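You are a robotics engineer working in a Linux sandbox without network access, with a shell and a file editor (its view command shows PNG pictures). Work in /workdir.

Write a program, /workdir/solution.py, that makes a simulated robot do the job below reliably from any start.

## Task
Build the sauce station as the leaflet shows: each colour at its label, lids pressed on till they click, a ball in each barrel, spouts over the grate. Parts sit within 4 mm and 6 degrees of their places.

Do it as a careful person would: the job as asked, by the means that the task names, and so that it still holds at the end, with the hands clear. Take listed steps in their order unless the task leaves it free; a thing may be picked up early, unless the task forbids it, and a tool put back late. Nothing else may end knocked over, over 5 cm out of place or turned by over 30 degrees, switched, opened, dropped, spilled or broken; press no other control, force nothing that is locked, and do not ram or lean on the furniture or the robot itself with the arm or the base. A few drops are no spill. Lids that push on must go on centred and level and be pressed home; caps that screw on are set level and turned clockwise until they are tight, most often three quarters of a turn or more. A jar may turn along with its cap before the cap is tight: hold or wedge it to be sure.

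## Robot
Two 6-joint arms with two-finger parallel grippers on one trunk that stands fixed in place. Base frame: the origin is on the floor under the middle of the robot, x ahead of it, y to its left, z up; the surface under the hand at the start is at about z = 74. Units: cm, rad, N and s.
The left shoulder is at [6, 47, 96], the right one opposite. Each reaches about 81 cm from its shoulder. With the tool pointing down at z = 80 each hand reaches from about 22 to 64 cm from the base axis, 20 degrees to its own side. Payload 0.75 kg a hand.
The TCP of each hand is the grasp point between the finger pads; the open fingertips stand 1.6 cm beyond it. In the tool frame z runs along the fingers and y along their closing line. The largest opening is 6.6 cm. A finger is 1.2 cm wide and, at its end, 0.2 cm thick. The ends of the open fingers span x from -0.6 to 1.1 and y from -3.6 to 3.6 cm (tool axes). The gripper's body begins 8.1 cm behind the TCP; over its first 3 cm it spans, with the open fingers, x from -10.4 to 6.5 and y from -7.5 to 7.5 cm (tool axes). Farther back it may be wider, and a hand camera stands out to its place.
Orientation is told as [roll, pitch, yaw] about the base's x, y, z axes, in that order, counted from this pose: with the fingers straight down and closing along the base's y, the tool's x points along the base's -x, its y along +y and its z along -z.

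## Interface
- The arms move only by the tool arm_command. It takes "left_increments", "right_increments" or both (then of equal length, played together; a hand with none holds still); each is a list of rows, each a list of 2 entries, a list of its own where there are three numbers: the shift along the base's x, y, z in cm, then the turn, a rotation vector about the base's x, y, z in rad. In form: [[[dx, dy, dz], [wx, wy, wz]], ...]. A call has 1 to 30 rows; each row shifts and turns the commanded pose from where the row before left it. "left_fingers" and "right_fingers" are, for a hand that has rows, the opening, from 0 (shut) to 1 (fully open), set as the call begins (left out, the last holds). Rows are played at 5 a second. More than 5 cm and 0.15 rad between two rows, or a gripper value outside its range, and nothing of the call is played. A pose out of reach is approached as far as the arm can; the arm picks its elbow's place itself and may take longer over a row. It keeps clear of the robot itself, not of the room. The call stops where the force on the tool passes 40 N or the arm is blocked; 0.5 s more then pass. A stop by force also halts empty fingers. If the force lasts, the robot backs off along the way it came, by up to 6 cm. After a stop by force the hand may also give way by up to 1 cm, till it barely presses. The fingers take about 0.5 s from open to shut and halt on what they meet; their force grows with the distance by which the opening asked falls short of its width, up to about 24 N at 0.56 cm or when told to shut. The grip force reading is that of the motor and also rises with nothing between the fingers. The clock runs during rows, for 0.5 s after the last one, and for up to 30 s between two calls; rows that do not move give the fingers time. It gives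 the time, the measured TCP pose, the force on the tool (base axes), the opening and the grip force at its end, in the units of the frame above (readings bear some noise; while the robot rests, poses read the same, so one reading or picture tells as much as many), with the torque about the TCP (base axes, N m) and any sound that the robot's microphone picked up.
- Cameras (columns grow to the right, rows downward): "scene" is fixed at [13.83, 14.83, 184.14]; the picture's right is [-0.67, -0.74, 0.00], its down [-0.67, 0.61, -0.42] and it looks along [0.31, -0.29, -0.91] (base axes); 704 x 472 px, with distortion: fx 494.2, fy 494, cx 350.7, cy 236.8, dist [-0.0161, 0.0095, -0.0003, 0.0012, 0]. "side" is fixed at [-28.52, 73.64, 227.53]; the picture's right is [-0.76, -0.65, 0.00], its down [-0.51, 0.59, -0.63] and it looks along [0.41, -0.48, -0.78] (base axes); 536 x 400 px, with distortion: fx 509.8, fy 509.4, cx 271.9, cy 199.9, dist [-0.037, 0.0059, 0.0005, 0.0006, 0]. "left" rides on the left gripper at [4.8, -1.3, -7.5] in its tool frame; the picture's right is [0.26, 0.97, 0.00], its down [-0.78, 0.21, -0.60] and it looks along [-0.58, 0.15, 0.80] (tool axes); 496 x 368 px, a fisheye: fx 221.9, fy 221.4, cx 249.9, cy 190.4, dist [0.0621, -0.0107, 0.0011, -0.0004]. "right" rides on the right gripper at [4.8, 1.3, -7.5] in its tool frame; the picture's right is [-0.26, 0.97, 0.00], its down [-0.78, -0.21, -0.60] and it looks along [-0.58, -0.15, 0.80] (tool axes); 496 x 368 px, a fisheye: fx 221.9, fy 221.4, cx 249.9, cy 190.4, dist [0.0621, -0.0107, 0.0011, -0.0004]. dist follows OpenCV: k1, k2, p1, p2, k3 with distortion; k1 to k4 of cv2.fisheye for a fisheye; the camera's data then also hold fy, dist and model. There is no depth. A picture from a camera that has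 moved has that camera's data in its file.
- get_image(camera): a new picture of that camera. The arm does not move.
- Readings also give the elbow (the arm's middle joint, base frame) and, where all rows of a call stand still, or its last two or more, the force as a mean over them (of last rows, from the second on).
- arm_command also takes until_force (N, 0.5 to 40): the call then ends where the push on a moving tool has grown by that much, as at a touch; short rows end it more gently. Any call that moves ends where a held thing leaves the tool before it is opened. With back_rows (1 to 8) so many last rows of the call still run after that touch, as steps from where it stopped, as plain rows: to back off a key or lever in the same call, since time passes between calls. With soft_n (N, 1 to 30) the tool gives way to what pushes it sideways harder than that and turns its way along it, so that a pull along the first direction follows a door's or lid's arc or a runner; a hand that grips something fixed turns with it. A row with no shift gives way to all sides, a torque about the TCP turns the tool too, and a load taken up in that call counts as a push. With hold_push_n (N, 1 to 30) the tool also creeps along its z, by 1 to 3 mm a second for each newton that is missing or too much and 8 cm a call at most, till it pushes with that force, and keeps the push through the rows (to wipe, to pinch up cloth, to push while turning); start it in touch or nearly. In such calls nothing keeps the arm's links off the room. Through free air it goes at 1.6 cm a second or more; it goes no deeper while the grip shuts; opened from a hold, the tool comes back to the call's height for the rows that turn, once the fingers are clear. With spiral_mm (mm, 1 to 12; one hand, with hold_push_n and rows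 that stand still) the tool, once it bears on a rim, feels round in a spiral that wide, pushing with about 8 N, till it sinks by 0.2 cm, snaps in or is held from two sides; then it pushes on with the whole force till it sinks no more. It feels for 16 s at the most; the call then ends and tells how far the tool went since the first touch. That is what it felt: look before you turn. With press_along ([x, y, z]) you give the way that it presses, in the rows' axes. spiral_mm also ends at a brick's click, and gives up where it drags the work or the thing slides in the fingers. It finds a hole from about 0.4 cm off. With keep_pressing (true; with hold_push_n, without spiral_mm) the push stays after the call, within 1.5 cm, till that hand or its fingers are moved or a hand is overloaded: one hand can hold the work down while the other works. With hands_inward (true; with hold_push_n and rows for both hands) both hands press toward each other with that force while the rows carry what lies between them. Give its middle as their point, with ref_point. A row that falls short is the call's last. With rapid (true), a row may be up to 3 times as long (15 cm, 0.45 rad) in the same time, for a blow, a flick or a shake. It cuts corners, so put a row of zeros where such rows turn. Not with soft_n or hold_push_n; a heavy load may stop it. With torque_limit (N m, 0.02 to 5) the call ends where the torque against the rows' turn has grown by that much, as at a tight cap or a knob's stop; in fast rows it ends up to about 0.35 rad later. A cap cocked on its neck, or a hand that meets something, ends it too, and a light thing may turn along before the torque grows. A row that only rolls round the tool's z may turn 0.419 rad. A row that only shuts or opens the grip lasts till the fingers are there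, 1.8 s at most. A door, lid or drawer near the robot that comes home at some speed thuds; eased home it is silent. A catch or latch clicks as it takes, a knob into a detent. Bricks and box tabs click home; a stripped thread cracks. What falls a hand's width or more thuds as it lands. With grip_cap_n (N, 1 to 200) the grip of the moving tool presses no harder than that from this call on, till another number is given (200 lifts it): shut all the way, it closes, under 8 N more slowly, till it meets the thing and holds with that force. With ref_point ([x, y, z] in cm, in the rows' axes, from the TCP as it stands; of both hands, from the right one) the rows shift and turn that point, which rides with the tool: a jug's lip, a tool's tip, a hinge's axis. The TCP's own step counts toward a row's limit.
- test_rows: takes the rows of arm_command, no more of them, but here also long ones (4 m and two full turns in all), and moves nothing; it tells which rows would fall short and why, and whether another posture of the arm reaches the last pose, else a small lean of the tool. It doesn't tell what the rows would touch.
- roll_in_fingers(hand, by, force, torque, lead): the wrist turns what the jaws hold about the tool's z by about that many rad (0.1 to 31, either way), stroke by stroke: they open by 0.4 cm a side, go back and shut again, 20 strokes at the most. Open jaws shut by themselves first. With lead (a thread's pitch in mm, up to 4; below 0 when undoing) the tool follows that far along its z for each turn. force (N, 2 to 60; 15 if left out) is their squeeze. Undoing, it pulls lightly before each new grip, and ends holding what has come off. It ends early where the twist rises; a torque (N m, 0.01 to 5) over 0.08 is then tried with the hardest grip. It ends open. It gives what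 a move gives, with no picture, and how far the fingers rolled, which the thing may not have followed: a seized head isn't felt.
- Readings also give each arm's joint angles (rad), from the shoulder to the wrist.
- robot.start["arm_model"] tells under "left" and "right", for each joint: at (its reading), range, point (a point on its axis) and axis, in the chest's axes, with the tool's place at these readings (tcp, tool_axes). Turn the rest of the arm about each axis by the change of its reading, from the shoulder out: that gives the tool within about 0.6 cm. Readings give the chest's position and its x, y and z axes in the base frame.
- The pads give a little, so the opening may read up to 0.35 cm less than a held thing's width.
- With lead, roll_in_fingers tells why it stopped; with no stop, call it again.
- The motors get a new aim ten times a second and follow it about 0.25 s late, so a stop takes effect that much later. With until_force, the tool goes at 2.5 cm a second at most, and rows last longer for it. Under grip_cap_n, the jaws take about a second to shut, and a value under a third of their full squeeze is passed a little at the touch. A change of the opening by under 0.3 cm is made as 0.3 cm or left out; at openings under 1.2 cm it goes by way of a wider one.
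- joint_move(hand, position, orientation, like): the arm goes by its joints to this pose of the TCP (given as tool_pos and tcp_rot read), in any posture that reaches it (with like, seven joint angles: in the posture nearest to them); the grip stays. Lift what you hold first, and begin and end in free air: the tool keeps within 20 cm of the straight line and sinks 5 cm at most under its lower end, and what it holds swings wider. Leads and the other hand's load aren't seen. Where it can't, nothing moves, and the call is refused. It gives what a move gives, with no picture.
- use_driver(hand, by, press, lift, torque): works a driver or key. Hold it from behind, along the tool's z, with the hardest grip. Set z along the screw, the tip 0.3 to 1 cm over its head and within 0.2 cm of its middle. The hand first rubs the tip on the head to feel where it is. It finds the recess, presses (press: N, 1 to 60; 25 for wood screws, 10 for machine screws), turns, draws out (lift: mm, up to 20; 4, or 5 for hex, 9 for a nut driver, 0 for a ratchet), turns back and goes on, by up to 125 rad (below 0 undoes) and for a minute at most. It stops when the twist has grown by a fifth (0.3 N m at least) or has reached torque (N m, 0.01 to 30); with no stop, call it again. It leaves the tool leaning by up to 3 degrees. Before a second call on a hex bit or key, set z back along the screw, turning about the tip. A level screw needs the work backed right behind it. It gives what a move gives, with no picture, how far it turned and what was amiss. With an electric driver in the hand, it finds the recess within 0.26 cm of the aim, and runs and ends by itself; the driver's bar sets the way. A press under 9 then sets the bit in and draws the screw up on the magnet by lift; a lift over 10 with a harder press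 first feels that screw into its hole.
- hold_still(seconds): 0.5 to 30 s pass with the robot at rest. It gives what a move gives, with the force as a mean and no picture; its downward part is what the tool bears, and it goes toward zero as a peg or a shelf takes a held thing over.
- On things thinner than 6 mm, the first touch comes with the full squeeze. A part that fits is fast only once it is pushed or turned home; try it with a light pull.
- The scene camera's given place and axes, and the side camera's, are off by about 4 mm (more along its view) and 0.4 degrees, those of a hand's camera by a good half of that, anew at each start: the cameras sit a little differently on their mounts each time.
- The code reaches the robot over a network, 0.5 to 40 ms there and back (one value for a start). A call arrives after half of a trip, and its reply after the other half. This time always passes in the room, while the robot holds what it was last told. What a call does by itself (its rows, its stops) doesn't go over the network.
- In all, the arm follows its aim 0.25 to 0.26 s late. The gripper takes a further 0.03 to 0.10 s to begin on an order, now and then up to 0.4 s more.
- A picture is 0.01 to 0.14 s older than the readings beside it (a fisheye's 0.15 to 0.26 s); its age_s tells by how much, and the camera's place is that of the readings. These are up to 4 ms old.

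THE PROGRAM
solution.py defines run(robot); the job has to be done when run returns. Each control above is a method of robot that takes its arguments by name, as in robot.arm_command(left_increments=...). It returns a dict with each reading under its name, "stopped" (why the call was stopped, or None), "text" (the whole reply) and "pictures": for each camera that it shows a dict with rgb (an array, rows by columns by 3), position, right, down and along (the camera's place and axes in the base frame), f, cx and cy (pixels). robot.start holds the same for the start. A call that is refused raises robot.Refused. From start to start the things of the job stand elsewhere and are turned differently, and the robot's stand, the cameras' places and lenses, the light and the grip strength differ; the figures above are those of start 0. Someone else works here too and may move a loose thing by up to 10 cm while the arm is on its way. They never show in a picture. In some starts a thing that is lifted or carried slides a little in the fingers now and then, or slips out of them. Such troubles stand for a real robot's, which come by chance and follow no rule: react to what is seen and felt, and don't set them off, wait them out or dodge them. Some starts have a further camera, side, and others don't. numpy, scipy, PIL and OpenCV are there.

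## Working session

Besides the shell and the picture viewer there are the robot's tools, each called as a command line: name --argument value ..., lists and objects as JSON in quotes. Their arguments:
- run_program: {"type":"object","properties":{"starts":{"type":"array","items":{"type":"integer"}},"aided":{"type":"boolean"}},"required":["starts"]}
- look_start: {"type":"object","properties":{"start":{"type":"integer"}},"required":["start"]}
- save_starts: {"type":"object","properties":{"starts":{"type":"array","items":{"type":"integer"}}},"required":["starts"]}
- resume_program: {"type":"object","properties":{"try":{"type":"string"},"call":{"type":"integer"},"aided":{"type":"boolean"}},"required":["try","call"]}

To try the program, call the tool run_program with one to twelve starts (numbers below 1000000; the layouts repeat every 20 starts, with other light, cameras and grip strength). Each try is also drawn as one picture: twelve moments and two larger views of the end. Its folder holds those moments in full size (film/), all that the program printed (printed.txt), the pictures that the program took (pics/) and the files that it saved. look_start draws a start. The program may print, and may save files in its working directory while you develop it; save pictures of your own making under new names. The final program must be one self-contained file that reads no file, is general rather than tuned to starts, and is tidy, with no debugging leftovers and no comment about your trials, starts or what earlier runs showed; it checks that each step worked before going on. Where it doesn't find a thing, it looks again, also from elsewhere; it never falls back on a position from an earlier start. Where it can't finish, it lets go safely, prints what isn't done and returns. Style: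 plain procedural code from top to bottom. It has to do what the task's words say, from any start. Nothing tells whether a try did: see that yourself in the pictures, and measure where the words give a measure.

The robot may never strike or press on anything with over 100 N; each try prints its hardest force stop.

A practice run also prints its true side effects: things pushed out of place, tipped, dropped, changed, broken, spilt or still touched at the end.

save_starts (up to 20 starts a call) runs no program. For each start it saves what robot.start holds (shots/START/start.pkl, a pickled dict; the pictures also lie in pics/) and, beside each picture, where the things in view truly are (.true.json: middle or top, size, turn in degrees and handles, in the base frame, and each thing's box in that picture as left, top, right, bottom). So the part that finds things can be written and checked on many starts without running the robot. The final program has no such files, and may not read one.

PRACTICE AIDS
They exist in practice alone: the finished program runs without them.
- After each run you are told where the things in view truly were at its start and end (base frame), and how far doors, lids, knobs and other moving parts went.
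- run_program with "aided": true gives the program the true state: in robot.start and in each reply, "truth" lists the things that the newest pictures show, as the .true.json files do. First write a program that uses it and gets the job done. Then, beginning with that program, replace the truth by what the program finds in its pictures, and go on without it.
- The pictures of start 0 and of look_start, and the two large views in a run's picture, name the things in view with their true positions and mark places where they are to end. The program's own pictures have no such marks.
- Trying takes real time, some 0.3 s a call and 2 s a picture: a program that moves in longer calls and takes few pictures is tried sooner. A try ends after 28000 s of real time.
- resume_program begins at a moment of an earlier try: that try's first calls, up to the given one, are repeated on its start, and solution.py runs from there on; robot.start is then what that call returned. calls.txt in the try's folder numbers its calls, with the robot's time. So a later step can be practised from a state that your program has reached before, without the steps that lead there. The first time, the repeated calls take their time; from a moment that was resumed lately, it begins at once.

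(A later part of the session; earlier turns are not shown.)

```bash
cd /workdir && ls -la . src dev && wc -l src/*.py && cat src/a_geometry.py src/b_shapes.py
```

```text
.:
total 68
drwxr-xr-x  9 agent agent  4096 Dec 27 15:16 .
drwxr-xr-x 22 root  root   4096 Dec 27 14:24 ..
-rw-r--r--  1 agent agent   640 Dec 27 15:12 build.py
drwxr-xr-x  2 agent agent  4096 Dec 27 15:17 dev
drwxr-xr-x  2 agent agent  4096 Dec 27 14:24 pics
-rwxr-xr-x  1 agent agent    65 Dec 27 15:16 py
drwxr-xr-x 19 agent agent  4096 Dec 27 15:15 runs
drwxr-xr-x 22 agent agent  4096 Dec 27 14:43 shots
-rw-r--r--  1 agent agent 18901 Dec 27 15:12 solution.py
drwxr-xr-x  2 agent agent  4096 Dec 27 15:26 src
drwxr-xr-x  3 agent agent  4096 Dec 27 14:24 start0
drwxr-xr-x  2 agent agent  4096 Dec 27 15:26 tmp

dev:
total 112
drwxr-xr-x 2 agent agent  4096 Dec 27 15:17 .
drwxr-xr-x 9 agent agent  4096 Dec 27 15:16 ..
-rw-r--r-- 1 agent agent  3374 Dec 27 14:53 ba.py
-rw-r--r-- 1 agent agent  1461 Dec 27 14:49 base0.py
-rw-r--r-- 1 agent agent   655 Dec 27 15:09 crop.py
-rw-r--r-- 1 agent agent  2744 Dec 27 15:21 dims.py
-rw-r--r-- 1 agent agent 10375 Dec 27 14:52 fit0.py
-rw-r--r-- 1 agent agent  1200 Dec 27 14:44 geo.py
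-rw-r--r-- 1 agent agent  1824 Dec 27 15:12 harness.py
-rw-r--r-- 1 agent agent  1459 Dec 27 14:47 kin.py
-rw-r--r-- 1 agent agent 48367 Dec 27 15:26 lib.py
-rw-r--r-- 1 agent agent   610 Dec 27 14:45 mont.py
-rw-r--r-- 1 agent agent  5192 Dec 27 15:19 tools.py
-rw-r--r-- 1 agent agent  1798 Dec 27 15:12 x_survey.py

src:
total 72
drwxr-xr-x 2 agent agent  4096 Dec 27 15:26 .
drwxr-xr-x 9 agent agent  4096 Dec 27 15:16 ..
-rw-r--r-- 1 agent agent  5350 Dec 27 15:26 a_geometry.py
-rw-r--r-- 1 agent agent  8380 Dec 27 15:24 b_shapes.py
-rw-r--r-- 1 agent agent  3902 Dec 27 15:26 c_state.py
-rw-r--r-- 1 agent agent 15224 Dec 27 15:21 d_vision.py
-rw-r--r-- 1 agent agent  6239 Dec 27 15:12 e_motion.py
-rw-r--r-- 1 agent agent  9138 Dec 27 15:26 f_search.py
-rw-r--r-- 1 agent agent    74 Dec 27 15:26 g_grip.py
  142 src/a_geometry.py
  135 src/b_shapes.py
  102 src/c_state.py
  283 src/d_vision.py
  133 src/e_motion.py
  166 src/f_search.py
    1 src/g_grip.py
  962 total
"""Builds the sauce station: grate, jars, lids, barrels, balls, springs and plungers.

One Kalman filter holds the arms' errors, the cameras' places and the poses of all things; it is
fed by fitting the things' edges in the pictures. Lengths are in cm, angles in rad unless said.
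"""
from itertools import permutations

import cv2
import numpy as np
from scipy.spatial.transform import Rotation

HANDS = ("left", "right")
OTHER = {"left": "right", "right": "left"}
TABLE_Z = 74.0
RANDOM = np.random.default_rng(0)


# ---------------------------------------------------------------- poses

def spin(axis, angle):
    c, s = np.cos(angle), np.sin(angle)
    i, j = (axis + 1) % 3, (axis + 2) % 3
    turn = np.eye(3)
    turn[i, i], turn[i, j], turn[j, i], turn[j, j] = c, -s, s, c
    return turn


def pose(place=(0, 0, 0), turn=np.eye(3)):
    out = np.eye(4)
    out[:3, :3], out[:3, 3] = turn, place
    return out


def flat_pose(x, y, z=0.0, yaw=0.0):
    return pose((x, y, z), spin(2, yaw))


def inverse(frame):
    return pose(-frame[:3, :3].T @ frame[:3, 3], frame[:3, :3].T)


def apply(frame, points):
    return np.asarray(points, float) @ frame[:3, :3].T + frame[:3, 3]


def shifted(frame, shift):
    return pose(frame[:3, 3] + shift, frame[:3, :3])


def nudges(steps):
    """Poses for rows of [shift, rotation vector]."""
    out = np.tile(np.eye(4), (len(steps), 1, 1))
    out[:, :3, :3], out[:, :3, 3] = Rotation.from_rotvec(steps[:, 3:]).as_matrix(), steps[:, :3]
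    return out


def turn_between(start, end):
    return Rotation.from_matrix(end[:3, :3] @ start[:3, :3].T).as_rotvec()


def unit(vectors):
    return vectors / (np.linalg.norm(vectors, axis=-1, keepdims=True) + 1e-12)


def wrap(angle):
    return (angle + np.pi) % (2 * np.pi) - np.pi


def yaw_of(frame):
    return np.arctan2(frame[1, 0], frame[0, 0])


def lean_of(frame):
    return np.arccos(np.clip(frame[2, 2], -1, 1))


# ---------------------------------------------------------------- the arms' kinematics and bodies

SHOULDER = {"left": np.array([6.0, 47.0, 96.0]), "right": np.array([6.0, -47.0, 96.0])}
JOINT_SIGNS = {"left": np.array([-1, 1, 1, -1, 1, -1]), "right": np.ones(6)}
JOINT_AXES = (2, 1, 1, 2, 1, 2)
UPPER_ARM, FOREARM, TOOL_LENGTH = np.array([6.0, 0.0, 30.0]), 30.0, 19.97
LINKS = np.array([(0, 0, 0), UPPER_ARM, (0, 0, FOREARM), (0, 0, 0), (0, 0, 0), (0, 0, TOOL_LENGTH)])
ELBOW_STRAIGHT = np.arctan2(UPPER_ARM[0], UPPER_ARM[2])
JOINT_LOW = np.array([-2.0, -1.5, ELBOW_STRAIGHT + 0.3, -2.8, 0.2, -2.8])
JOINT_HIGH = np.array([2.0, 1.17, 2.9, 2.8, 2.1, 2.8])
TOOL_DOWN = np.diag([-1.0, 1.0, -1.0])
FULL_WIDTH, FINGERTIP = 6.6, 1.6


def forward(hand, joints):
    """The tool's pose, and a point on each joint's axis and that axis."""
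    place, turn, points, axes = SHOULDER[hand], np.eye(3), [], []
    for angle, axis, link in zip(joints, JOINT_AXES, LINKS):
        points.append(place)
        axes.append(turn[:, axis])
        turn = turn @ spin(axis, angle)
        place = place + turn @ link
    return pose(place, turn), np.array(points), np.array(axes)


def backward(hand, tool):
    """Joint angles for a tool pose, elbow up and wrist bent down; None out of reach."""
    wrist = tool[:3, 3] - TOOL_LENGTH * tool[:3, 2] - SHOULDER[hand]
    upper = np.linalg.norm(UPPER_ARM)
    cosine = (wrist @ wrist - upper ** 2 - FOREARM ** 2) / (2 * upper * FOREARM)
    if abs(cosine) > 1:
        return None
    bend, waist = np.arccos(cosine), np.arctan2(wrist[1], wrist[0])
    shoulder = (np.arctan2(np.hypot(*wrist[:2]), wrist[2]) - ELBOW_STRAIGHT
                - np.arctan2(FOREARM * np.sin(bend), upper + FOREARM * cosine))
    elbow = bend + ELBOW_STRAIGHT
    rest = (spin(2, waist) @ spin(1, shoulder + elbow)).T @ tool[:3, :3]
    return np.array([waist, shoulder, elbow, np.arctan2(rest[1, 2], rest[0, 2]),
                     lean_of(rest), np.arctan2(rest[2, 1], -rest[2, 0])])


def tool_turn(azimuth, tilt, roll=0.0):
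    """The fingers point down, tilted towards the azimuth; the hand's camera is then underneath."""
    return spin(2, azimuth) @ spin(0, roll) @ spin(1, -tilt) @ TOOL_DOWN


def bearing(hand, point):
    return np.arctan2(point[1] - SHOULDER[hand][1], point[0] - SHOULDER[hand][0])


def hand_balls(hand, width):
    """The gripper as rows of [x, y, z, radius] in the tool frame."""
    balls = [(middle + x * half, side * (width / 2 + y), z, size) for side in (-1, 1) for x in (-1, 0, 1)
             for z, middle, half, y, size in ((1.4, 0.33, 0.33, 0.17, 0.2), (0.95, 0.3, 0.4, 0.28, 0.28), (0.35, 0.25, 0.45, 0.45, 0.4),
                                              (-0.45, 0.2, 0.55, 0.7, 0.55), (-1.5, 0.1, 0.7, 0.95, 0.75), (-2.8, 0, 1.0, 1.4, 1.1),
                                              (-4.3, 0, 1.2, 1.9, 1.5), (-6.2, 0, 1.2, 2.0, 1.6))]
    balls += [(x, y, -8.6, 1.5) for x in (-1.3, 1.3) for y in np.linspace(-6.4, 6.4, 7)]
    balls += [(5.4, -1.3 if hand == "left" else 1.3, -8.2, 1.4), (3.8, 0, -10, 1.3), (0, 0, -12, 4), (0, 0, -16, 4)]
    balls += [(x, y, -11.5, 2.6) for x in (-5.5, -9) for y in (-1.3, 1.3)]
    return np.array(balls)


def arm_balls(hand, joints):
    _, points, _ = forward(hand, joints)
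    middles = np.r_[np.linspace(points[1], points[2], 7), np.linspace(points[2], points[3], 9)]
    return np.c_[middles, np.full(len(middles), 3.8)]


# ---------------------------------------------------------------- the kit's shapes

# Each part has its origin at its foot and z along its axis; the station's front is its -y.
BLOCK_X, BLOCK_FRONT, BLOCK_BACK, BLOCK_FOOT, BLOCK_TOP = 13.46, -1.05, 7.64, 0.3, 6.56
HOLE_PITCH, HOLE_Y, HOLE_R, HOLE_MOUTH, HOLE_CHAMFER, HOLE_FLOOR = 8.6, 3.13, 2.8, 2.95, 0.15, 0.4
APRON_X, APRON_FRONT, APRON_TOP = 13.4, -7.58, 1.54
RECESS_X, RECESS_FRONT, RECESS_BACK, RECESS_FLOOR = 12.22, -7.3, -1.76, 1.2
LABEL_X, LABEL_LOW, LABEL_HIGH = 3.45, 3.53, 6.06
JAR_R, JAR_BORE, JAR_TOP = 2.6, 2.35, 9.91
LID_R, LID_HOLE, LID_PLUG, LID_RIM, LID_TOP = 2.85, 1.26, 2.35, 0.62, 1.55
TUBE_R, NECK_R, FLANGE_R, FLANGE_LOW, FLANGE_HIGH, BARREL_TOP = 1.19, 1.2, 1.8, 9.9, 10.2, 11.95
BORE_R, BORE_MOUTH, BORE_CHAMFER = 0.85, 0.96, 0.12
BALL_R = 0.65
COIL_R, WIRE_R, COIL_LOW, COIL_HIGH, SPRING_TOP = 1.48, 0.09, 0.24, 4.17, 4.42
ROD_R, HEAD_R, HEAD_LOW, HEAD_TOP = 0.76, 1.66, 7.43, 9.41
SPOUT_R, SPOUT_Z, SPOUT_BEND, SPOUT_END, SPOUT_DROP = 0.43, 8.39, 6.46, 7.8, 1.46
GRATE_X, GRATE_Y, GRATE_TOP, PLATE_X, PLATE_Y = 12.0, 2.4, 1.5, 11.45, 1.95
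TRAY_FLOOR, TRAY_TOP = 0.4, 1.09
JAR_TRAY_X, JAR_TRAY_NEAR, JAR_TRAY_FAR, SEAT_PITCH = 13.32, -4.89, 24.04, 7.0
PUMP_TRAY_LEFT, PUMP_TRAY_RIGHT, PUMP_TRAY_NEAR, PUMP_TRAY_FAR = -9.38, 17.25, -11.88, 17.88
SOCKET_PITCH, SOCKET_TOP, BARREL_SOCKET_R, ROD_SOCKET_R, ROD_SOCKET_Y = 6.6, 3.85, 1.67, 1.26, 13.82
TIP_BACK, TIP_FRONT, TIP_THICK, PAD_BACK, PAD_GAP, EDGE_FRONT, EDGE_THICK = -0.13, 0.83, 0.23, -1.26, 0.32, 1.46, 1.57


def curve(points, radius=0.0):
    """One edge; with a radius, the two outlines of a tube round it."""
    points = np.asarray(points, float)
    rows = np.c_[(points[1:] + points[:-1]) / 2, np.diff(points, axis=0), np.full(len(points) - 1, radius)]
    return np.r_[rows, rows * [1, 1, 1, -1, -1, -1, 1]] if radius else rows


def line(start, end, count, radius=0.0):
    return curve(np.linspace(start, end, count + 1), radius)


def ring(r, z, count, x=0.0, y=0.0, radius=0.0):
    angles, r = np.linspace(0, 2 * np.pi, count + 1), r / np.cos(np.pi / count)
    return curve(np.c_[x + r * np.cos(angles), y + r * np.sin(angles), np.full(count + 1, z)], radius)


def wall(r, low, high, count, x=0.0, y=0.0):
    return line((x, y, low), (x, y, high), count, r)


def rectangle(left, right, near, far, z, corner, counts):
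    return ([line((left + corner, y, z), (right - corner, y, z), counts[0]) for y in (near, far)]
            + [line((x, near + corner, z), (x, far - corner, z), counts[1]) for x in (left, right)])


def shape(edges, boxes=(), cylinders=(), mouths=()):
    """Edges to look for; solids as (low, high) and (x, y, r, low, high); their openings as (x, y, r, z)."""
    return {"edges": np.vstack(edges), "group": np.repeat(np.arange(len(edges)), [len(edge) for edge in edges]),
            "boxes": np.array(boxes, float), "cylinders": np.array(cylinders, float), "mouths": mouths}


def station_shape():
    holes = (-HOLE_PITCH, 0, HOLE_PITCH)
    edges = rectangle(-BLOCK_X, BLOCK_X, BLOCK_FRONT, BLOCK_BACK, BLOCK_TOP, 0.5, (36, 14))
    edges += [ring(r, z, 44, x, HOLE_Y) for x in holes for r, z in ((HOLE_MOUTH, BLOCK_TOP), (HOLE_R, BLOCK_TOP - HOLE_CHAMFER))]
    edges += rectangle(-RECESS_X, RECESS_X, RECESS_FRONT, RECESS_BACK, APRON_TOP, 0.2, (24, 8))
    edges += [line((-APRON_X, APRON_FRONT, z), (APRON_X, APRON_FRONT, z), 24) for z in (BLOCK_FOOT, APRON_TOP)]
    edges += [line((-BLOCK_X, BLOCK_BACK, BLOCK_FOOT), (BLOCK_X, BLOCK_BACK, BLOCK_FOOT), 24)]
    for side in (-1, 1):
        edges += [line((side * APRON_X, APRON_FRONT, APRON_TOP), (side * APRON_X, BLOCK_FRONT, APRON_TOP), 10),
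                  line((side * BLOCK_X, APRON_FRONT, BLOCK_FOOT), (side * BLOCK_X, BLOCK_BACK, BLOCK_FOOT), 16)]
    for x in holes:
        edges += [line((x - LABEL_X, BLOCK_FRONT, z), (x + LABEL_X, BLOCK_FRONT, z), 8) for z in (LABEL_LOW, LABEL_HIGH)]
        edges += [line((end, BLOCK_FRONT, LABEL_LOW), (end, BLOCK_FRONT, LABEL_HIGH), 4) for end in (x - LABEL_X, x + LABEL_X)]
    return shape(edges, [((-BLOCK_X, BLOCK_FRONT, 0), (BLOCK_X, BLOCK_BACK, BLOCK_TOP)),
                         ((-APRON_X, APRON_FRONT, 0), (APRON_X, BLOCK_FRONT, APRON_TOP))],
                 mouths=[(x, HOLE_Y, HOLE_MOUTH, BLOCK_TOP) for x in holes])


def pump_tray_shape():
    sockets = [(x, y, r, 0, SOCKET_TOP) for x in (-SOCKET_PITCH, 0, SOCKET_PITCH)
               for y, r in ((0, BARREL_SOCKET_R), (ROD_SOCKET_Y, ROD_SOCKET_R))]
    edges = rectangle(PUMP_TRAY_LEFT, PUMP_TRAY_RIGHT, PUMP_TRAY_NEAR, PUMP_TRAY_FAR, TRAY_TOP, 1.2, (30, 30))
    for x, y, r, _, top in sockets:
        edges += [ring(r, top, 18, x, y), ring(r, TRAY_FLOOR, 18, x, y), wall(r, TRAY_FLOOR + 0.2, top - 0.2, 5, x, y)]
    return shape(edges, cylinders=sockets)


def spring_shape():
    turns = np.linspace(0, 7, 155)
    heights = np.interp(turns, (0, 1, 6, 7), (WIRE_R, COIL_LOW, COIL_HIGH, SPRING_TOP - WIRE_R))
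    wire = np.c_[COIL_R * np.cos(2 * np.pi * turns), COIL_R * np.sin(2 * np.pi * turns), heights]
    return shape([curve(wire[first:first + 23], WIRE_R) for first in range(0, 154, 22)],
                 cylinders=[(0, 0, COIL_R + WIRE_R, 0, SPRING_TOP)], mouths=[(0, 0, COIL_R - WIRE_R, SPRING_TOP)])


def fingers_shape():
    """The outline of the fully open fingers as their own camera sees it."""
    edges = []
    for side in (-1, 1):
        back, front, pad, edge = ((x, side * (FULL_WIDTH / 2 + y), z) for x, y, z in (
            (TIP_BACK, 0, FINGERTIP), (TIP_FRONT, 0, FINGERTIP), (PAD_BACK, PAD_GAP, -1.5), (EDGE_FRONT, EDGE_THICK, -1.5)))
        edges += [line(back, front, 6), line(back, pad, 14), line(np.add(front, (0, side * TIP_THICK, 0)), edge, 14)]
    return shape(edges)


def make_shapes():
    return {
        "station": station_shape(),
        "jar tray": shape(rectangle(-JAR_TRAY_X, JAR_TRAY_X, JAR_TRAY_NEAR, JAR_TRAY_FAR, TRAY_TOP, 1.2, (30, 30))),
        "pump tray": pump_tray_shape(),
        "fingers": fingers_shape(),
        "grate": shape(rectangle(-GRATE_X, GRATE_X, -GRATE_Y, GRATE_Y, GRATE_TOP, 0.3, (30, 10))
                       + rectangle(-GRATE_X, GRATE_X, -GRATE_Y, GRATE_Y, 0, 0.3, (30, 10))
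                       + rectangle(-PLATE_X, PLATE_X, -PLATE_Y, PLATE_Y, GRATE_TOP, 0.1, (30, 10)),
                       [((-GRATE_X, -GRATE_Y, 0), (GRATE_X, GRATE_Y, GRATE_TOP))]),
        "jar": shape([ring(JAR_R, JAR_TOP, 40), ring(JAR_BORE, JAR_TOP, 30), ring(JAR_R, 0, 40), wall(JAR_R, 0.2, JAR_TOP - 0.2, 22)],
                     cylinders=[(0, 0, JAR_R, 0, JAR_TOP)]),
        "lid": shape([ring(LID_R, LID_TOP, 44), ring(LID_HOLE, LID_TOP, 26), ring(LID_R, LID_RIM, 44), ring(LID_PLUG, 0, 30)],
                     cylinders=[(0, 0, LID_R, LID_RIM, LID_TOP), (0, 0, LID_PLUG, 0, LID_RIM)], mouths=[(0, 0, LID_HOLE, LID_TOP)]),
        "barrel": shape([ring(NECK_R, BARREL_TOP, 22), ring(BORE_MOUTH, BARREL_TOP, 20),
                         ring(BORE_R, BARREL_TOP - BORE_CHAMFER, 20), ring(FLANGE_R, FLANGE_HIGH, 28),
                         ring(FLANGE_R, FLANGE_LOW, 28), ring(TUBE_R, 0, 20), wall(TUBE_R, 0.2, FLANGE_LOW, 24),
                         wall(NECK_R, FLANGE_HIGH + 0.1, BARREL_TOP - 0.1, 5)],
                        cylinders=[(0, 0, TUBE_R, 0, FLANGE_LOW), (0, 0, FLANGE_R, FLANGE_LOW, FLANGE_HIGH),
                                   (0, 0, NECK_R, FLANGE_HIGH, BARREL_TOP)], mouths=[(0, 0, BORE_MOUTH, BARREL_TOP)]),
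        "ball": shape([ring(BALL_R, 0, 20) + [0, 0, BALL_R, 0, 0, 0, 0]], cylinders=[(0, 0, 0.8 * BALL_R, 0.2 * BALL_R, 1.8 * BALL_R)]),
        "spring": spring_shape(),
        "plunger": shape([ring(HEAD_R, HEAD_TOP, 28), ring(HEAD_R, HEAD_LOW, 28), ring(ROD_R, 0, 16),
                          wall(HEAD_R, HEAD_LOW + 0.1, HEAD_TOP - 0.1, 4), wall(ROD_R, 0.2, HEAD_LOW, 20),
                          line((0, -HEAD_R - 0.1, SPOUT_Z), (0, -SPOUT_BEND, SPOUT_Z), 14, SPOUT_R),
                          line((0, -SPOUT_BEND, SPOUT_Z), (0, -SPOUT_END, SPOUT_Z - SPOUT_DROP), 5, SPOUT_R)],
                         [((-0.35, -SPOUT_BEND, SPOUT_Z - 0.35), (0.35, 0, SPOUT_Z + 0.35)),
                          ((-0.35, -SPOUT_END, SPOUT_Z - SPOUT_DROP), (0.35, -SPOUT_BEND, SPOUT_Z))],
                         [(0, 0, ROD_R, 0, HEAD_LOW), (0, 0, HEAD_R, HEAD_LOW, HEAD_TOP)]),
    }


SHAPES = make_shapes()
```

```bash
cd /workdir && cat src/c_state.py src/d_vision.py
```

```text
# ---------------------------------------------------------------- what is known, and how well

NODES = {}
FILTER = {"cov": np.zeros((0, 0))}
ARMS = {}
HUES = {}
JOINT_ERROR = np.radians([0.5, 0.6, 0.8, 1.5, 2.0, 4.0])
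HAND_SLACK = np.array([0.08, 0.08, 0.08, 0.005, 0.005, 0.005])


def spread(across, along, lean, yaw):
    """Standard deviations of a pose in its own axes; the angles are given in degrees."""
    return np.array([across, across, along, *np.radians([lean, lean, yaw])])


def put(name, parent, local, sigma, kind=None):
    """Sets a node's pose in its parent's frame and forgets what was known of it."""
    if name not in NODES:
        size = len(FILTER["cov"])
        NODES[name] = {"at": slice(size, size + 6), "kind": kind}
        FILTER["cov"] = np.pad(FILTER["cov"], (0, 6))
    node = NODES[name]
    node.update(parent=parent, pose=local, lost=False)
    FILTER["cov"][node["at"], :] = FILTER["cov"][:, node["at"]] = 0
    loosen(name, sigma)


def loosen(name, sigma):
    at = NODES[name]["at"]
    FILTER["cov"][at, at] += np.diag(np.square(sigma))


def locate(name):
    """A node's pose in the base frame, and the matrix from the filter's errors to its twist."""
    node = NODES[name]
    if node["parent"]:
        frame, twist = locate(node["parent"])
    else:
        frame, twist = np.eye(4), np.zeros((6, len(FILTER["cov"])))
    if name in HANDS:
        frame, points, axes = forward(name, ARMS[name]["joints"] + NODES[name + " joints"]["pose"])
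        twist[:, NODES[name + " joints"]["at"]] = np.c_[np.cross(points, axes), axes].T
    frame = frame @ node["pose"]
    turn = frame[:3, :3]
    twist[:, node["at"]] = np.block([[turn, np.cross(frame[:3, 3], turn.T).T], [np.zeros((3, 3)), turn]])
    return frame, twist


def where(name):
    return locate(name)[0]


def rides_on(name, carrier):
    return name is not None and (name == carrier or rides_on(NODES[name]["parent"], carrier))


def correct(step):
    for node in NODES.values():
        part = step[node["at"]]
        if node["pose"].ndim == 1:
            node["pose"] = node["pose"] + part
        elif part.any():
            node["pose"] = node["pose"] @ nudges(part[None])[0]


def renew_slack(hand, distance):
    """What the joints' offsets leave unexplained changes as the hand moves."""
    keep, node = np.exp(-(distance + 0.3) / 20), NODES[hand]
    error = np.r_[node["pose"][:3, 3], turn_between(np.eye(4), node["pose"])]
    node["pose"] = nudges(keep * error[None])[0]
    FILTER["cov"][node["at"], :] *= keep
    FILTER["cov"][:, node["at"]] *= keep
    loosen(hand, np.sqrt(1 - keep ** 2) * HAND_SLACK)


def camera_pose(picture):
    axes = np.array([picture["right"], picture["down"], picture["along"]], float).T
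    return pose(picture["position"], Rotation.from_matrix(axes).as_matrix())


def take_readings(reply):
    for hand in HANDS:
        ARMS[hand].update(joints=np.array(reply[hand + "_joint angles"])[[0, 1, 3, 4, 5, 6]] * JOINT_SIGNS[hand],
                          width=reply[hand + "_gripper_width"], force=np.array(reply[hand + "_force"]))


def begin(start):
    NODES.clear()
    HUES.clear()
    FILTER["cov"] = np.zeros((0, 0))
    for hand in HANDS:
        ARMS[hand] = {"lag": LAG_GUESS.copy(), "lag cov": np.array([np.diag(row ** 2) for row in LAG_DOUBT])}
    take_readings(start)
    put("table", None, flat_pose(0, 0, TABLE_Z), spread(0, 0.2, 0, 0))
    put("scene camera", None, camera_pose(start["pictures"]["scene"]), spread(0.45, 0.8, 0.4, 0.4))
    for hand in HANDS:
        read = pose(start[hand + "_tool_pos"], Rotation.from_euler("xyz", start[hand + "_tcp_rot"]).as_matrix() @ TOOL_DOWN)
        put(hand + " joints", None, np.zeros(6), JOINT_ERROR)
        put(hand, None, np.eye(4), HAND_SLACK, "fingers")
        put(hand + " camera", hand, inverse(read) @ camera_pose(start["pictures"][hand]), spread(0.25, 0.3, 0.3, 0.3))


# ---------------------------------------------------------------- seeing

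def project(view, points):
    """Pixels of points that are given in the camera's frame."""
    x, y, z, k = points[..., 0], points[..., 1], points[..., 2], view["dist"]
    if view["model"] == "fisheye":
        r = np.sqrt(x * x + y * y) + 1e-9
        angle = np.arctan2(r, z)
        square = angle * angle
        scale = angle * (1 + square * (k[0] + square * (k[1] + square * (k[2] + square * k[3])))) / r
        u, v = x * scale, y * scale
    else:
        x, y = x / z, y / z
        square = x * x + y * y
        scale = 1 + square * (k[0] + square * (k[1] + square * k[4]))
        u = x * scale + 2 * k[2] * x * y + k[3] * (square + 2 * x * x)
        v = y * scale + 2 * k[3] * x * y + k[2] * (square + 2 * y * y)
    return np.stack([view["f"] * u + view["cx"], view["fy"] * v + view["cy"]], -1)


def sample(image, pixels, mode=cv2.INTER_LINEAR):
    return cv2.remap(image, np.asarray(pixels, np.float32), None, mode)


def prepare(picture, camera):
    """Adds a smoothed picture, its usable area, its noise and a map of its edges' directions."""
    view = dict(picture, camera=camera + " camera", dist=[float(k) for k in picture["dist"]], maps={})
    image = cv2.GaussianBlur(16 * np.sqrt(picture["rgb"].astype(np.float32) + 8), (0, 0), 0.7)
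    grid = np.dstack(np.meshgrid(np.arange(image.shape[1]), np.arange(image.shape[0]))).astype(np.float32)
    usable = np.zeros(image.shape[:2], np.uint8)
    usable[4:-4, 4:-4] = 1
    if view["model"] == "fisheye":
        usable[np.hypot(grid[..., 0] - view["cx"], grid[..., 1] - view["cy"]) > 1.1 * view["f"]] = 0
    gx, gy = cv2.Sobel(image, -1, 1, 0, scale=0.125), cv2.Sobel(image, -1, 0, 1, scale=0.125)
    doubled = np.dstack([(gx * gx - gy * gy).sum(2), (2 * gx * gy).sum(2)])
    strength = np.sqrt(np.hypot(doubled[..., 0], doubled[..., 1])) + 1e-6
    angle = np.arctan2(doubled[..., 1], doubled[..., 0]) / 2
    across = np.dstack([np.cos(angle), np.sin(angle)])
    crest = (strength >= sample(strength, grid + across)) & (strength > sample(strength, grid - across))
    view.update(image=image, usable=usable, noise=max(0.7, float(np.percentile(strength[usable > 0], 40))))
    view["edges"] = doubled * (crest * usable * trust(view, strength) / strength ** 2)[..., None].astype(np.float32)
    return view


def trust(view, strength):
    excess = np.maximum(strength - 2 * view["noise"], 0)
    return excess / (excess + 3)


def outline(kind, eye):
    """Points and tangents of a shape's edges as seen from a point, all in the shape's frame."""
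    edges = SHAPES[kind]["edges"]
    points, tangents, radius = edges[:, :3], edges[:, 3:6], edges[:, 6:]
    if kind == "ball":
        middle = points.mean(0)
        facing = Rotation.align_vectors([eye - middle], [(0, 0, 1)])[0].as_matrix()
        return middle + (points - middle) @ facing.T, tangents @ facing.T
    axis, sight = unit(tangents), eye - points
    sight = sight - axis * (sight * axis).sum(1, keepdims=True)
    lead = np.minimum(radius / (np.linalg.norm(sight, axis=1, keepdims=True) + 1e-9), 0.99)
    return points + radius * (lead * unit(sight) + np.sqrt(1 - lead ** 2) * np.cross(axis, unit(sight))), tangents


def behind(kind, points, eye, margin):
    """Which points a shape's solids hide from the eye, all in the shape's frame."""
    ray = eye - points
    ray[abs(ray) < 1e-9] = 1e-9
    hidden = np.zeros(len(points), bool)
    for low, high in SHAPES[kind]["boxes"]:
        a, b = (low - margin - points) / ray, (high + margin - points) / ray
        hidden |= np.minimum(np.maximum(a, b).min(1), 1) > np.maximum(np.minimum(a, b).max(1), 0)
    for x, y, r, low, high in SHAPES[kind]["cylinders"]:
        a, b, off = (low - margin - points[:, 2]) / ray[:, 2], (high + margin - points[:, 2]) / ray[:, 2], points[:, :2] - (x, y)
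        square, cross = (ray[:, :2] ** 2).sum(1), (off * ray[:, :2]).sum(1)
        root = np.sqrt(np.maximum(cross ** 2 - square * ((off ** 2).sum(1) - (r + margin) ** 2), 0))
        hidden |= (np.minimum(np.minimum(np.maximum(a, b), (root - cross) / square), 1)
                   > np.maximum(np.maximum(np.minimum(a, b), -(root + cross) / square), 0))
    for x, y, r, z in SHAPES[kind]["mouths"]:
        exits = points[:, :2] + ray[:, :2] * ((z - points[:, 2]) / ray[:, 2])[:, None]
        hidden &= (np.hypot(*(points[:, :2] - (x, y)).T) > r) | (np.hypot(*(exits - (x, y)).T) > r) | (eye[2] < z)
    return hidden


def robot_balls(hand, joints=None, width=None):
    """One arm and its gripper as balls in the base frame."""
    joints = (ARMS[hand]["joints"] if joints is None else joints) + NODES[hand + " joints"]["pose"]
    balls = hand_balls(hand, ARMS[hand]["width"] if width is None else width)
    return np.r_[np.c_[apply(forward(hand, joints)[0] @ NODES[hand]["pose"], balls[:, :3]), balls[:, 3]], arm_balls(hand, joints)]


def things():
    return [name for name, node in NODES.items() if node["kind"] and name not in HANDS and not node["lost"]]


def in_sight(view, points, owners):
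    """Which points of the base frame show in the picture, past the robot and the other things."""
    camera = where(view["camera"])
    eye, local = camera[:3, 3], apply(inverse(camera), points)
    seen = local[:, 2] > 0.3 * np.linalg.norm(local, axis=1)
    if seen.any():
        seen[seen] = sample(view["usable"], project(view, local[seen])[None], cv2.INTER_NEAREST)[0] > 0
    balls = np.vstack([robot_balls(hand) for hand in HANDS])
    balls = balls[apply(inverse(camera), balls[:, :3])[:, 2] > balls[:, 3]]
    test = np.nonzero(seen & ~np.isin(owners, HANDS))[0]
    reach = np.linalg.norm(points[test] - eye, axis=1, keepdims=True)
    along = (points[test] - eye) / reach @ (balls[:, :3] - eye).T
    seen[test] = ~((((balls[:, :3] - eye) ** 2).sum(1) - along ** 2 < (balls[:, 3] + 0.12) ** 2) & (along < reach)).any(1)
    for name in things():
        test = np.nonzero(seen & (owners != name))[0]
        into = inverse(where(name))
        seen[test] = ~behind(NODES[name]["kind"], apply(into, points[test]), apply(into, eye), -0.02)
    return seen


def own_outline(name, eye):
    """A thing's edges that it does not hide itself, from an eye in its frame: points, tangents, groups."""
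    kind = NODES[name]["kind"]
    points, tangents = outline(kind, eye)
    keep = np.ones(len(points), bool) if kind in ("ball", "spring") else ~behind(kind, points, eye, -0.03)
    return points[keep], tangents[keep], SHAPES[kind]["group"][keep]


def visible_edges(view, names):
    """For each thing that shows, its visible edges in its own frame."""
    eye, frames = where(view["camera"])[:3, 3], {name: where(name) for name in names}
    found = {name: own_outline(name, apply(inverse(frames[name]), eye)) for name in names}
    owners = np.repeat(names, [len(found[name][0]) for name in names])
    seen = in_sight(view, np.vstack([apply(frames[name], found[name][0]) for name in names]), owners)
    return {name: [part[seen[owners == name]] for part in found[name]] for name in names if seen[owners == name].sum() >= 6}


def rate(view, points, tangents, frames, blur):
    """For many poses in the camera's frame: how much of these edges the picture shows, from -1 to 1."""
    if blur not in view["maps"]:
        view["maps"][blur] = np.clip(cv2.GaussianBlur(view["edges"], (0, 0), blur) * blur * 2.5, -1, 1)
    points, tangents, scores = points.astype(np.float32), tangents.astype(np.float32), []
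    for part in np.array_split(frames.astype(np.float32), 1 + len(frames) * len(points) // 40000):
        turns = part[:, :3, :3].transpose(0, 2, 1)
        places = points @ turns + part[:, None, :3, 3]
        pixels = project(view, places)
        run = project(view, places + tangents @ turns) - pixels
        du, dv, edges = run[..., 0], run[..., 1], sample(view["maps"][blur], pixels)
        length = np.sqrt(du * du + dv * dv) + 1e-6
        weight = np.minimum(length, 4)
        match = (edges[..., 0] * (dv * dv - du * du) - edges[..., 1] * 2 * du * dv) / length ** 2
        scores.append((weight * np.maximum(match, -0.2)).sum(1) / weight.sum(1))
    return np.concatenate(scores)


def best_step(view, points, tangents, frame, cov, blurs):
    """The step of a pose, drawn with this covariance, that best lays the edges on the picture's."""
    keep = RANDOM.permutation(len(points))[:260]
    values, vectors = np.linalg.eigh(cov)
    root = vectors * np.sqrt(np.maximum(values, 0))
    draws = RANDOM.normal(size=(900, 6)) * 1.2
    draws[0] = 0
    for blur in blurs:
        scores = rate(view, points[keep], tangents[keep], frame @ nudges(draws @ root.T), blur) - 0.003 * (draws ** 2).sum(1)
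        best = draws[np.argsort(-scores)[:30]]
        picks = RANDOM.integers(30, size=(2, 420))
        draws = np.r_[best, best[np.minimum(*picks)] + 0.6 * RANDOM.normal(size=(420, 30)) @ (best - best.mean(0)) / np.sqrt(30)]
    return root @ best[:4].mean(0)


def relative(view, name):
    """A thing's pose in the camera's frame, and the matrix from the filter's errors to steps of that pose."""
    (camera, camera_twist), (frame, twist) = locate(view["camera"]), locate(name)
    twist, back = twist - camera_twist, frame[:3, :3].T
    return inverse(camera) @ frame, np.r_[back @ (twist[:3] + np.cross(twist[3:].T, frame[:3, 3]).T), back @ twist[3:]]


def edge_rows(view, frame, points, tangents):
    """Pixels, normals and weights of edge points, and how a step of the pose moves them across the edge."""
    places = apply(frame, points)
    pixels = project(view, places)
    slopes = np.stack([(project(view, places + 1e-3 * axis) - pixels) * 1e3 for axis in frame[:3, :3].T], -1)
    run = np.einsum("nij,nj->ni", slopes, tangents)
    normals = unit(run[:, ::-1] * (1, -1))
    across = np.einsum("ni,nij->nj", normals, slopes)
    return pixels, normals, np.minimum(np.linalg.norm(run, axis=1) / 4, 1), np.c_[across, np.cross(points, across)]


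def edge_offsets(view, pixels, normals, sigma):
    """How far along its normal the likeliest edge lies from each pixel, and the trust in that edge."""
    offsets = np.arange(-2.5 * sigma - 1.5, 2.5 * sigma + 1.6, 0.5)
    spots = pixels[:, None] + offsets[:, None] * normals[:, None]
    left, middle, right = (sample(view["image"], spots + side * (normals[:, None, ::-1] * (1, -1))) for side in (-1.3, 0, 1.3))
    profile = (left + middle + right) / 3
    slope = np.linalg.norm(profile[:, 2:] - profile[:, :-2], axis=2)
    askew = np.linalg.norm(left - right, axis=2)[:, 2:-2] / 2.6
    before, peak, after = slope[:, :-2], slope[:, 1:-1], slope[:, 2:]
    worth = (peak >= before) * (peak > after) * trust(view, 1.3 * peak) * (askew < 0.6 * peak + 0.5)
    pick = (np.arange(len(pixels)), (worth * np.exp(-0.5 * (offsets[2:-2] / (1.5 * sigma)) ** 2)).argmax(1))
    fine = 0.25 * (before - after)[pick] / np.minimum((before - 2 * peak + after)[pick], -1e-6)
    return offsets[2:-2][pick[1]] + np.clip(fine, -0.25, 0.25), worth[pick]


def evidence(view, frame, edges, sigma):
    """What a thing's edges tell of its pose: information matrix and vector, share found, amount in view."""
    points, tangents, groups = edges
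    pixels, normals, weights, rows = edge_rows(view, frame, points, tangents)
    offsets, worth = edge_offsets(view, pixels, normals, sigma)
    found = (weights * (worth > 0.1) * (abs(offsets) < 1.1)).sum() / weights.sum()
    sure = weights * worth / (1 + (offsets / (1.5 * sigma)) ** 2) ** 2 / (0.5 ** 2 + sigma ** 2)
    both = np.c_[rows, offsets]
    gram = both.T @ (sure[:, None] * both)
    for group in np.unique(groups):
        member = groups == group
        common, bias = sure[member] @ both[member], 0.2 ** 2 + (0.02 * np.linalg.norm(rows[member, :3], axis=1).mean()) ** 2
        gram -= np.outer(common, common) / (sure[member].sum() + 1 / bias)
    return gram[:6, :6], gram[:6, 6], found, weights.sum()


def pixel_doubt(view, frame, edges, cov):
    rows = edge_rows(view, frame, *edges[:2])[3]
    return np.sqrt(((rows @ cov) * rows).sum(1).mean())


def blurs_for(doubt):
    return (6, 4, 4, 2.5, 2.5, 1.5, 1.5) if doubt > 8 else (2.5, 2.5, 1.5, 1.5) if doubt > 3.5 else (1.5, 1.5, 1)


def observe(view, names=None):
    """Fits the things' edges and updates the filter; gives for each the share and amount of its edges found."""
    names, own = list(names or things()), NODES[view["camera"]]["parent"]
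    if own and ARMS[own]["width"] > FULL_WIDTH - 0.06 and not carried(own):
        names.append(own)
    cov, total = FILTER["cov"], np.zeros(len(FILTER["cov"]))
    seen = visible_edges(view, names)
    standing = [name for name in seen if not any(rides_on(name, hand) for hand in HANDS)]

    # Coarse search: first for the camera against all that stands, then for each thing that is still in doubt.
    rough = cov
    leader = sorted(standing, key=lambda name: -len(seen[name][0]))[:1]
    for name, together in [(name, standing) for name in leader] + [(name, [name]) for name in seen]:
        frame, link = relative(view, name)
        local_cov = link @ rough @ link.T
        doubt = pixel_doubt(view, frame, seen[name], local_cov)
        if doubt > 1.5:
            moves = [inverse(frame) @ relative(view, member)[0] for member in together]
            points = np.vstack([apply(move, seen[member][0]) for move, member in zip(moves, together)])
            tangents = np.vstack([seen[member][1] @ move[:3, :3].T for move, member in zip(moves, together)])
            step = best_step(view, points, tangents, frame, local_cov, blurs_for(doubt))
            rows = edge_rows(view, frame, points, tangents)[3]
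            firm = rows.T @ rows / len(rows) * 8
            gain = rough @ link.T @ np.linalg.solve(np.eye(6) + firm @ local_cov, firm)
            if len(together) == 1 and rate(view, points, tangents, frame @ nudges(step[None]), 1.5)[0] < 0.2:
                continue
            rough, total = rough - gain @ link @ rough, total + gain @ step
            correct(gain @ step)
            if doubt > 4:
                seen.update(visible_edges(view, names))

    # Fine fit of all together; a thing whose edges are mostly missing has no say.
    report = {}
    for sigma in (2.0, 1.3, 0.9, 0.7, 0.7):
        if sigma == 0.9:
            seen = visible_edges(view, names)
        info, pull = np.zeros_like(cov), np.zeros(len(cov))
        for name, edges in seen.items():
            frame, link = relative(view, name)
            matrix, vector, found, amount = evidence(view, frame, edges, sigma)
            report[name] = (found, amount)
            if sigma > 1 or found > 0.35:
                info, pull = info + link.T @ matrix @ link, pull + link.T @ vector
        after = np.linalg.solve(np.eye(len(cov)) + cov @ info, cov)
        step = after @ (pull + info @ total) - total
        correct(step)
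        total = total + step
    FILTER["cov"] = (after + after.T) / 2
    return report


def carried(hand):
    return [name for name in things() if rides_on(name, hand)]


def look(robot, camera, names=None):
    view = prepare(robot.get_image(camera=camera)["pictures"][camera], camera)
    view["report"] = observe(view, names)
    return view
```

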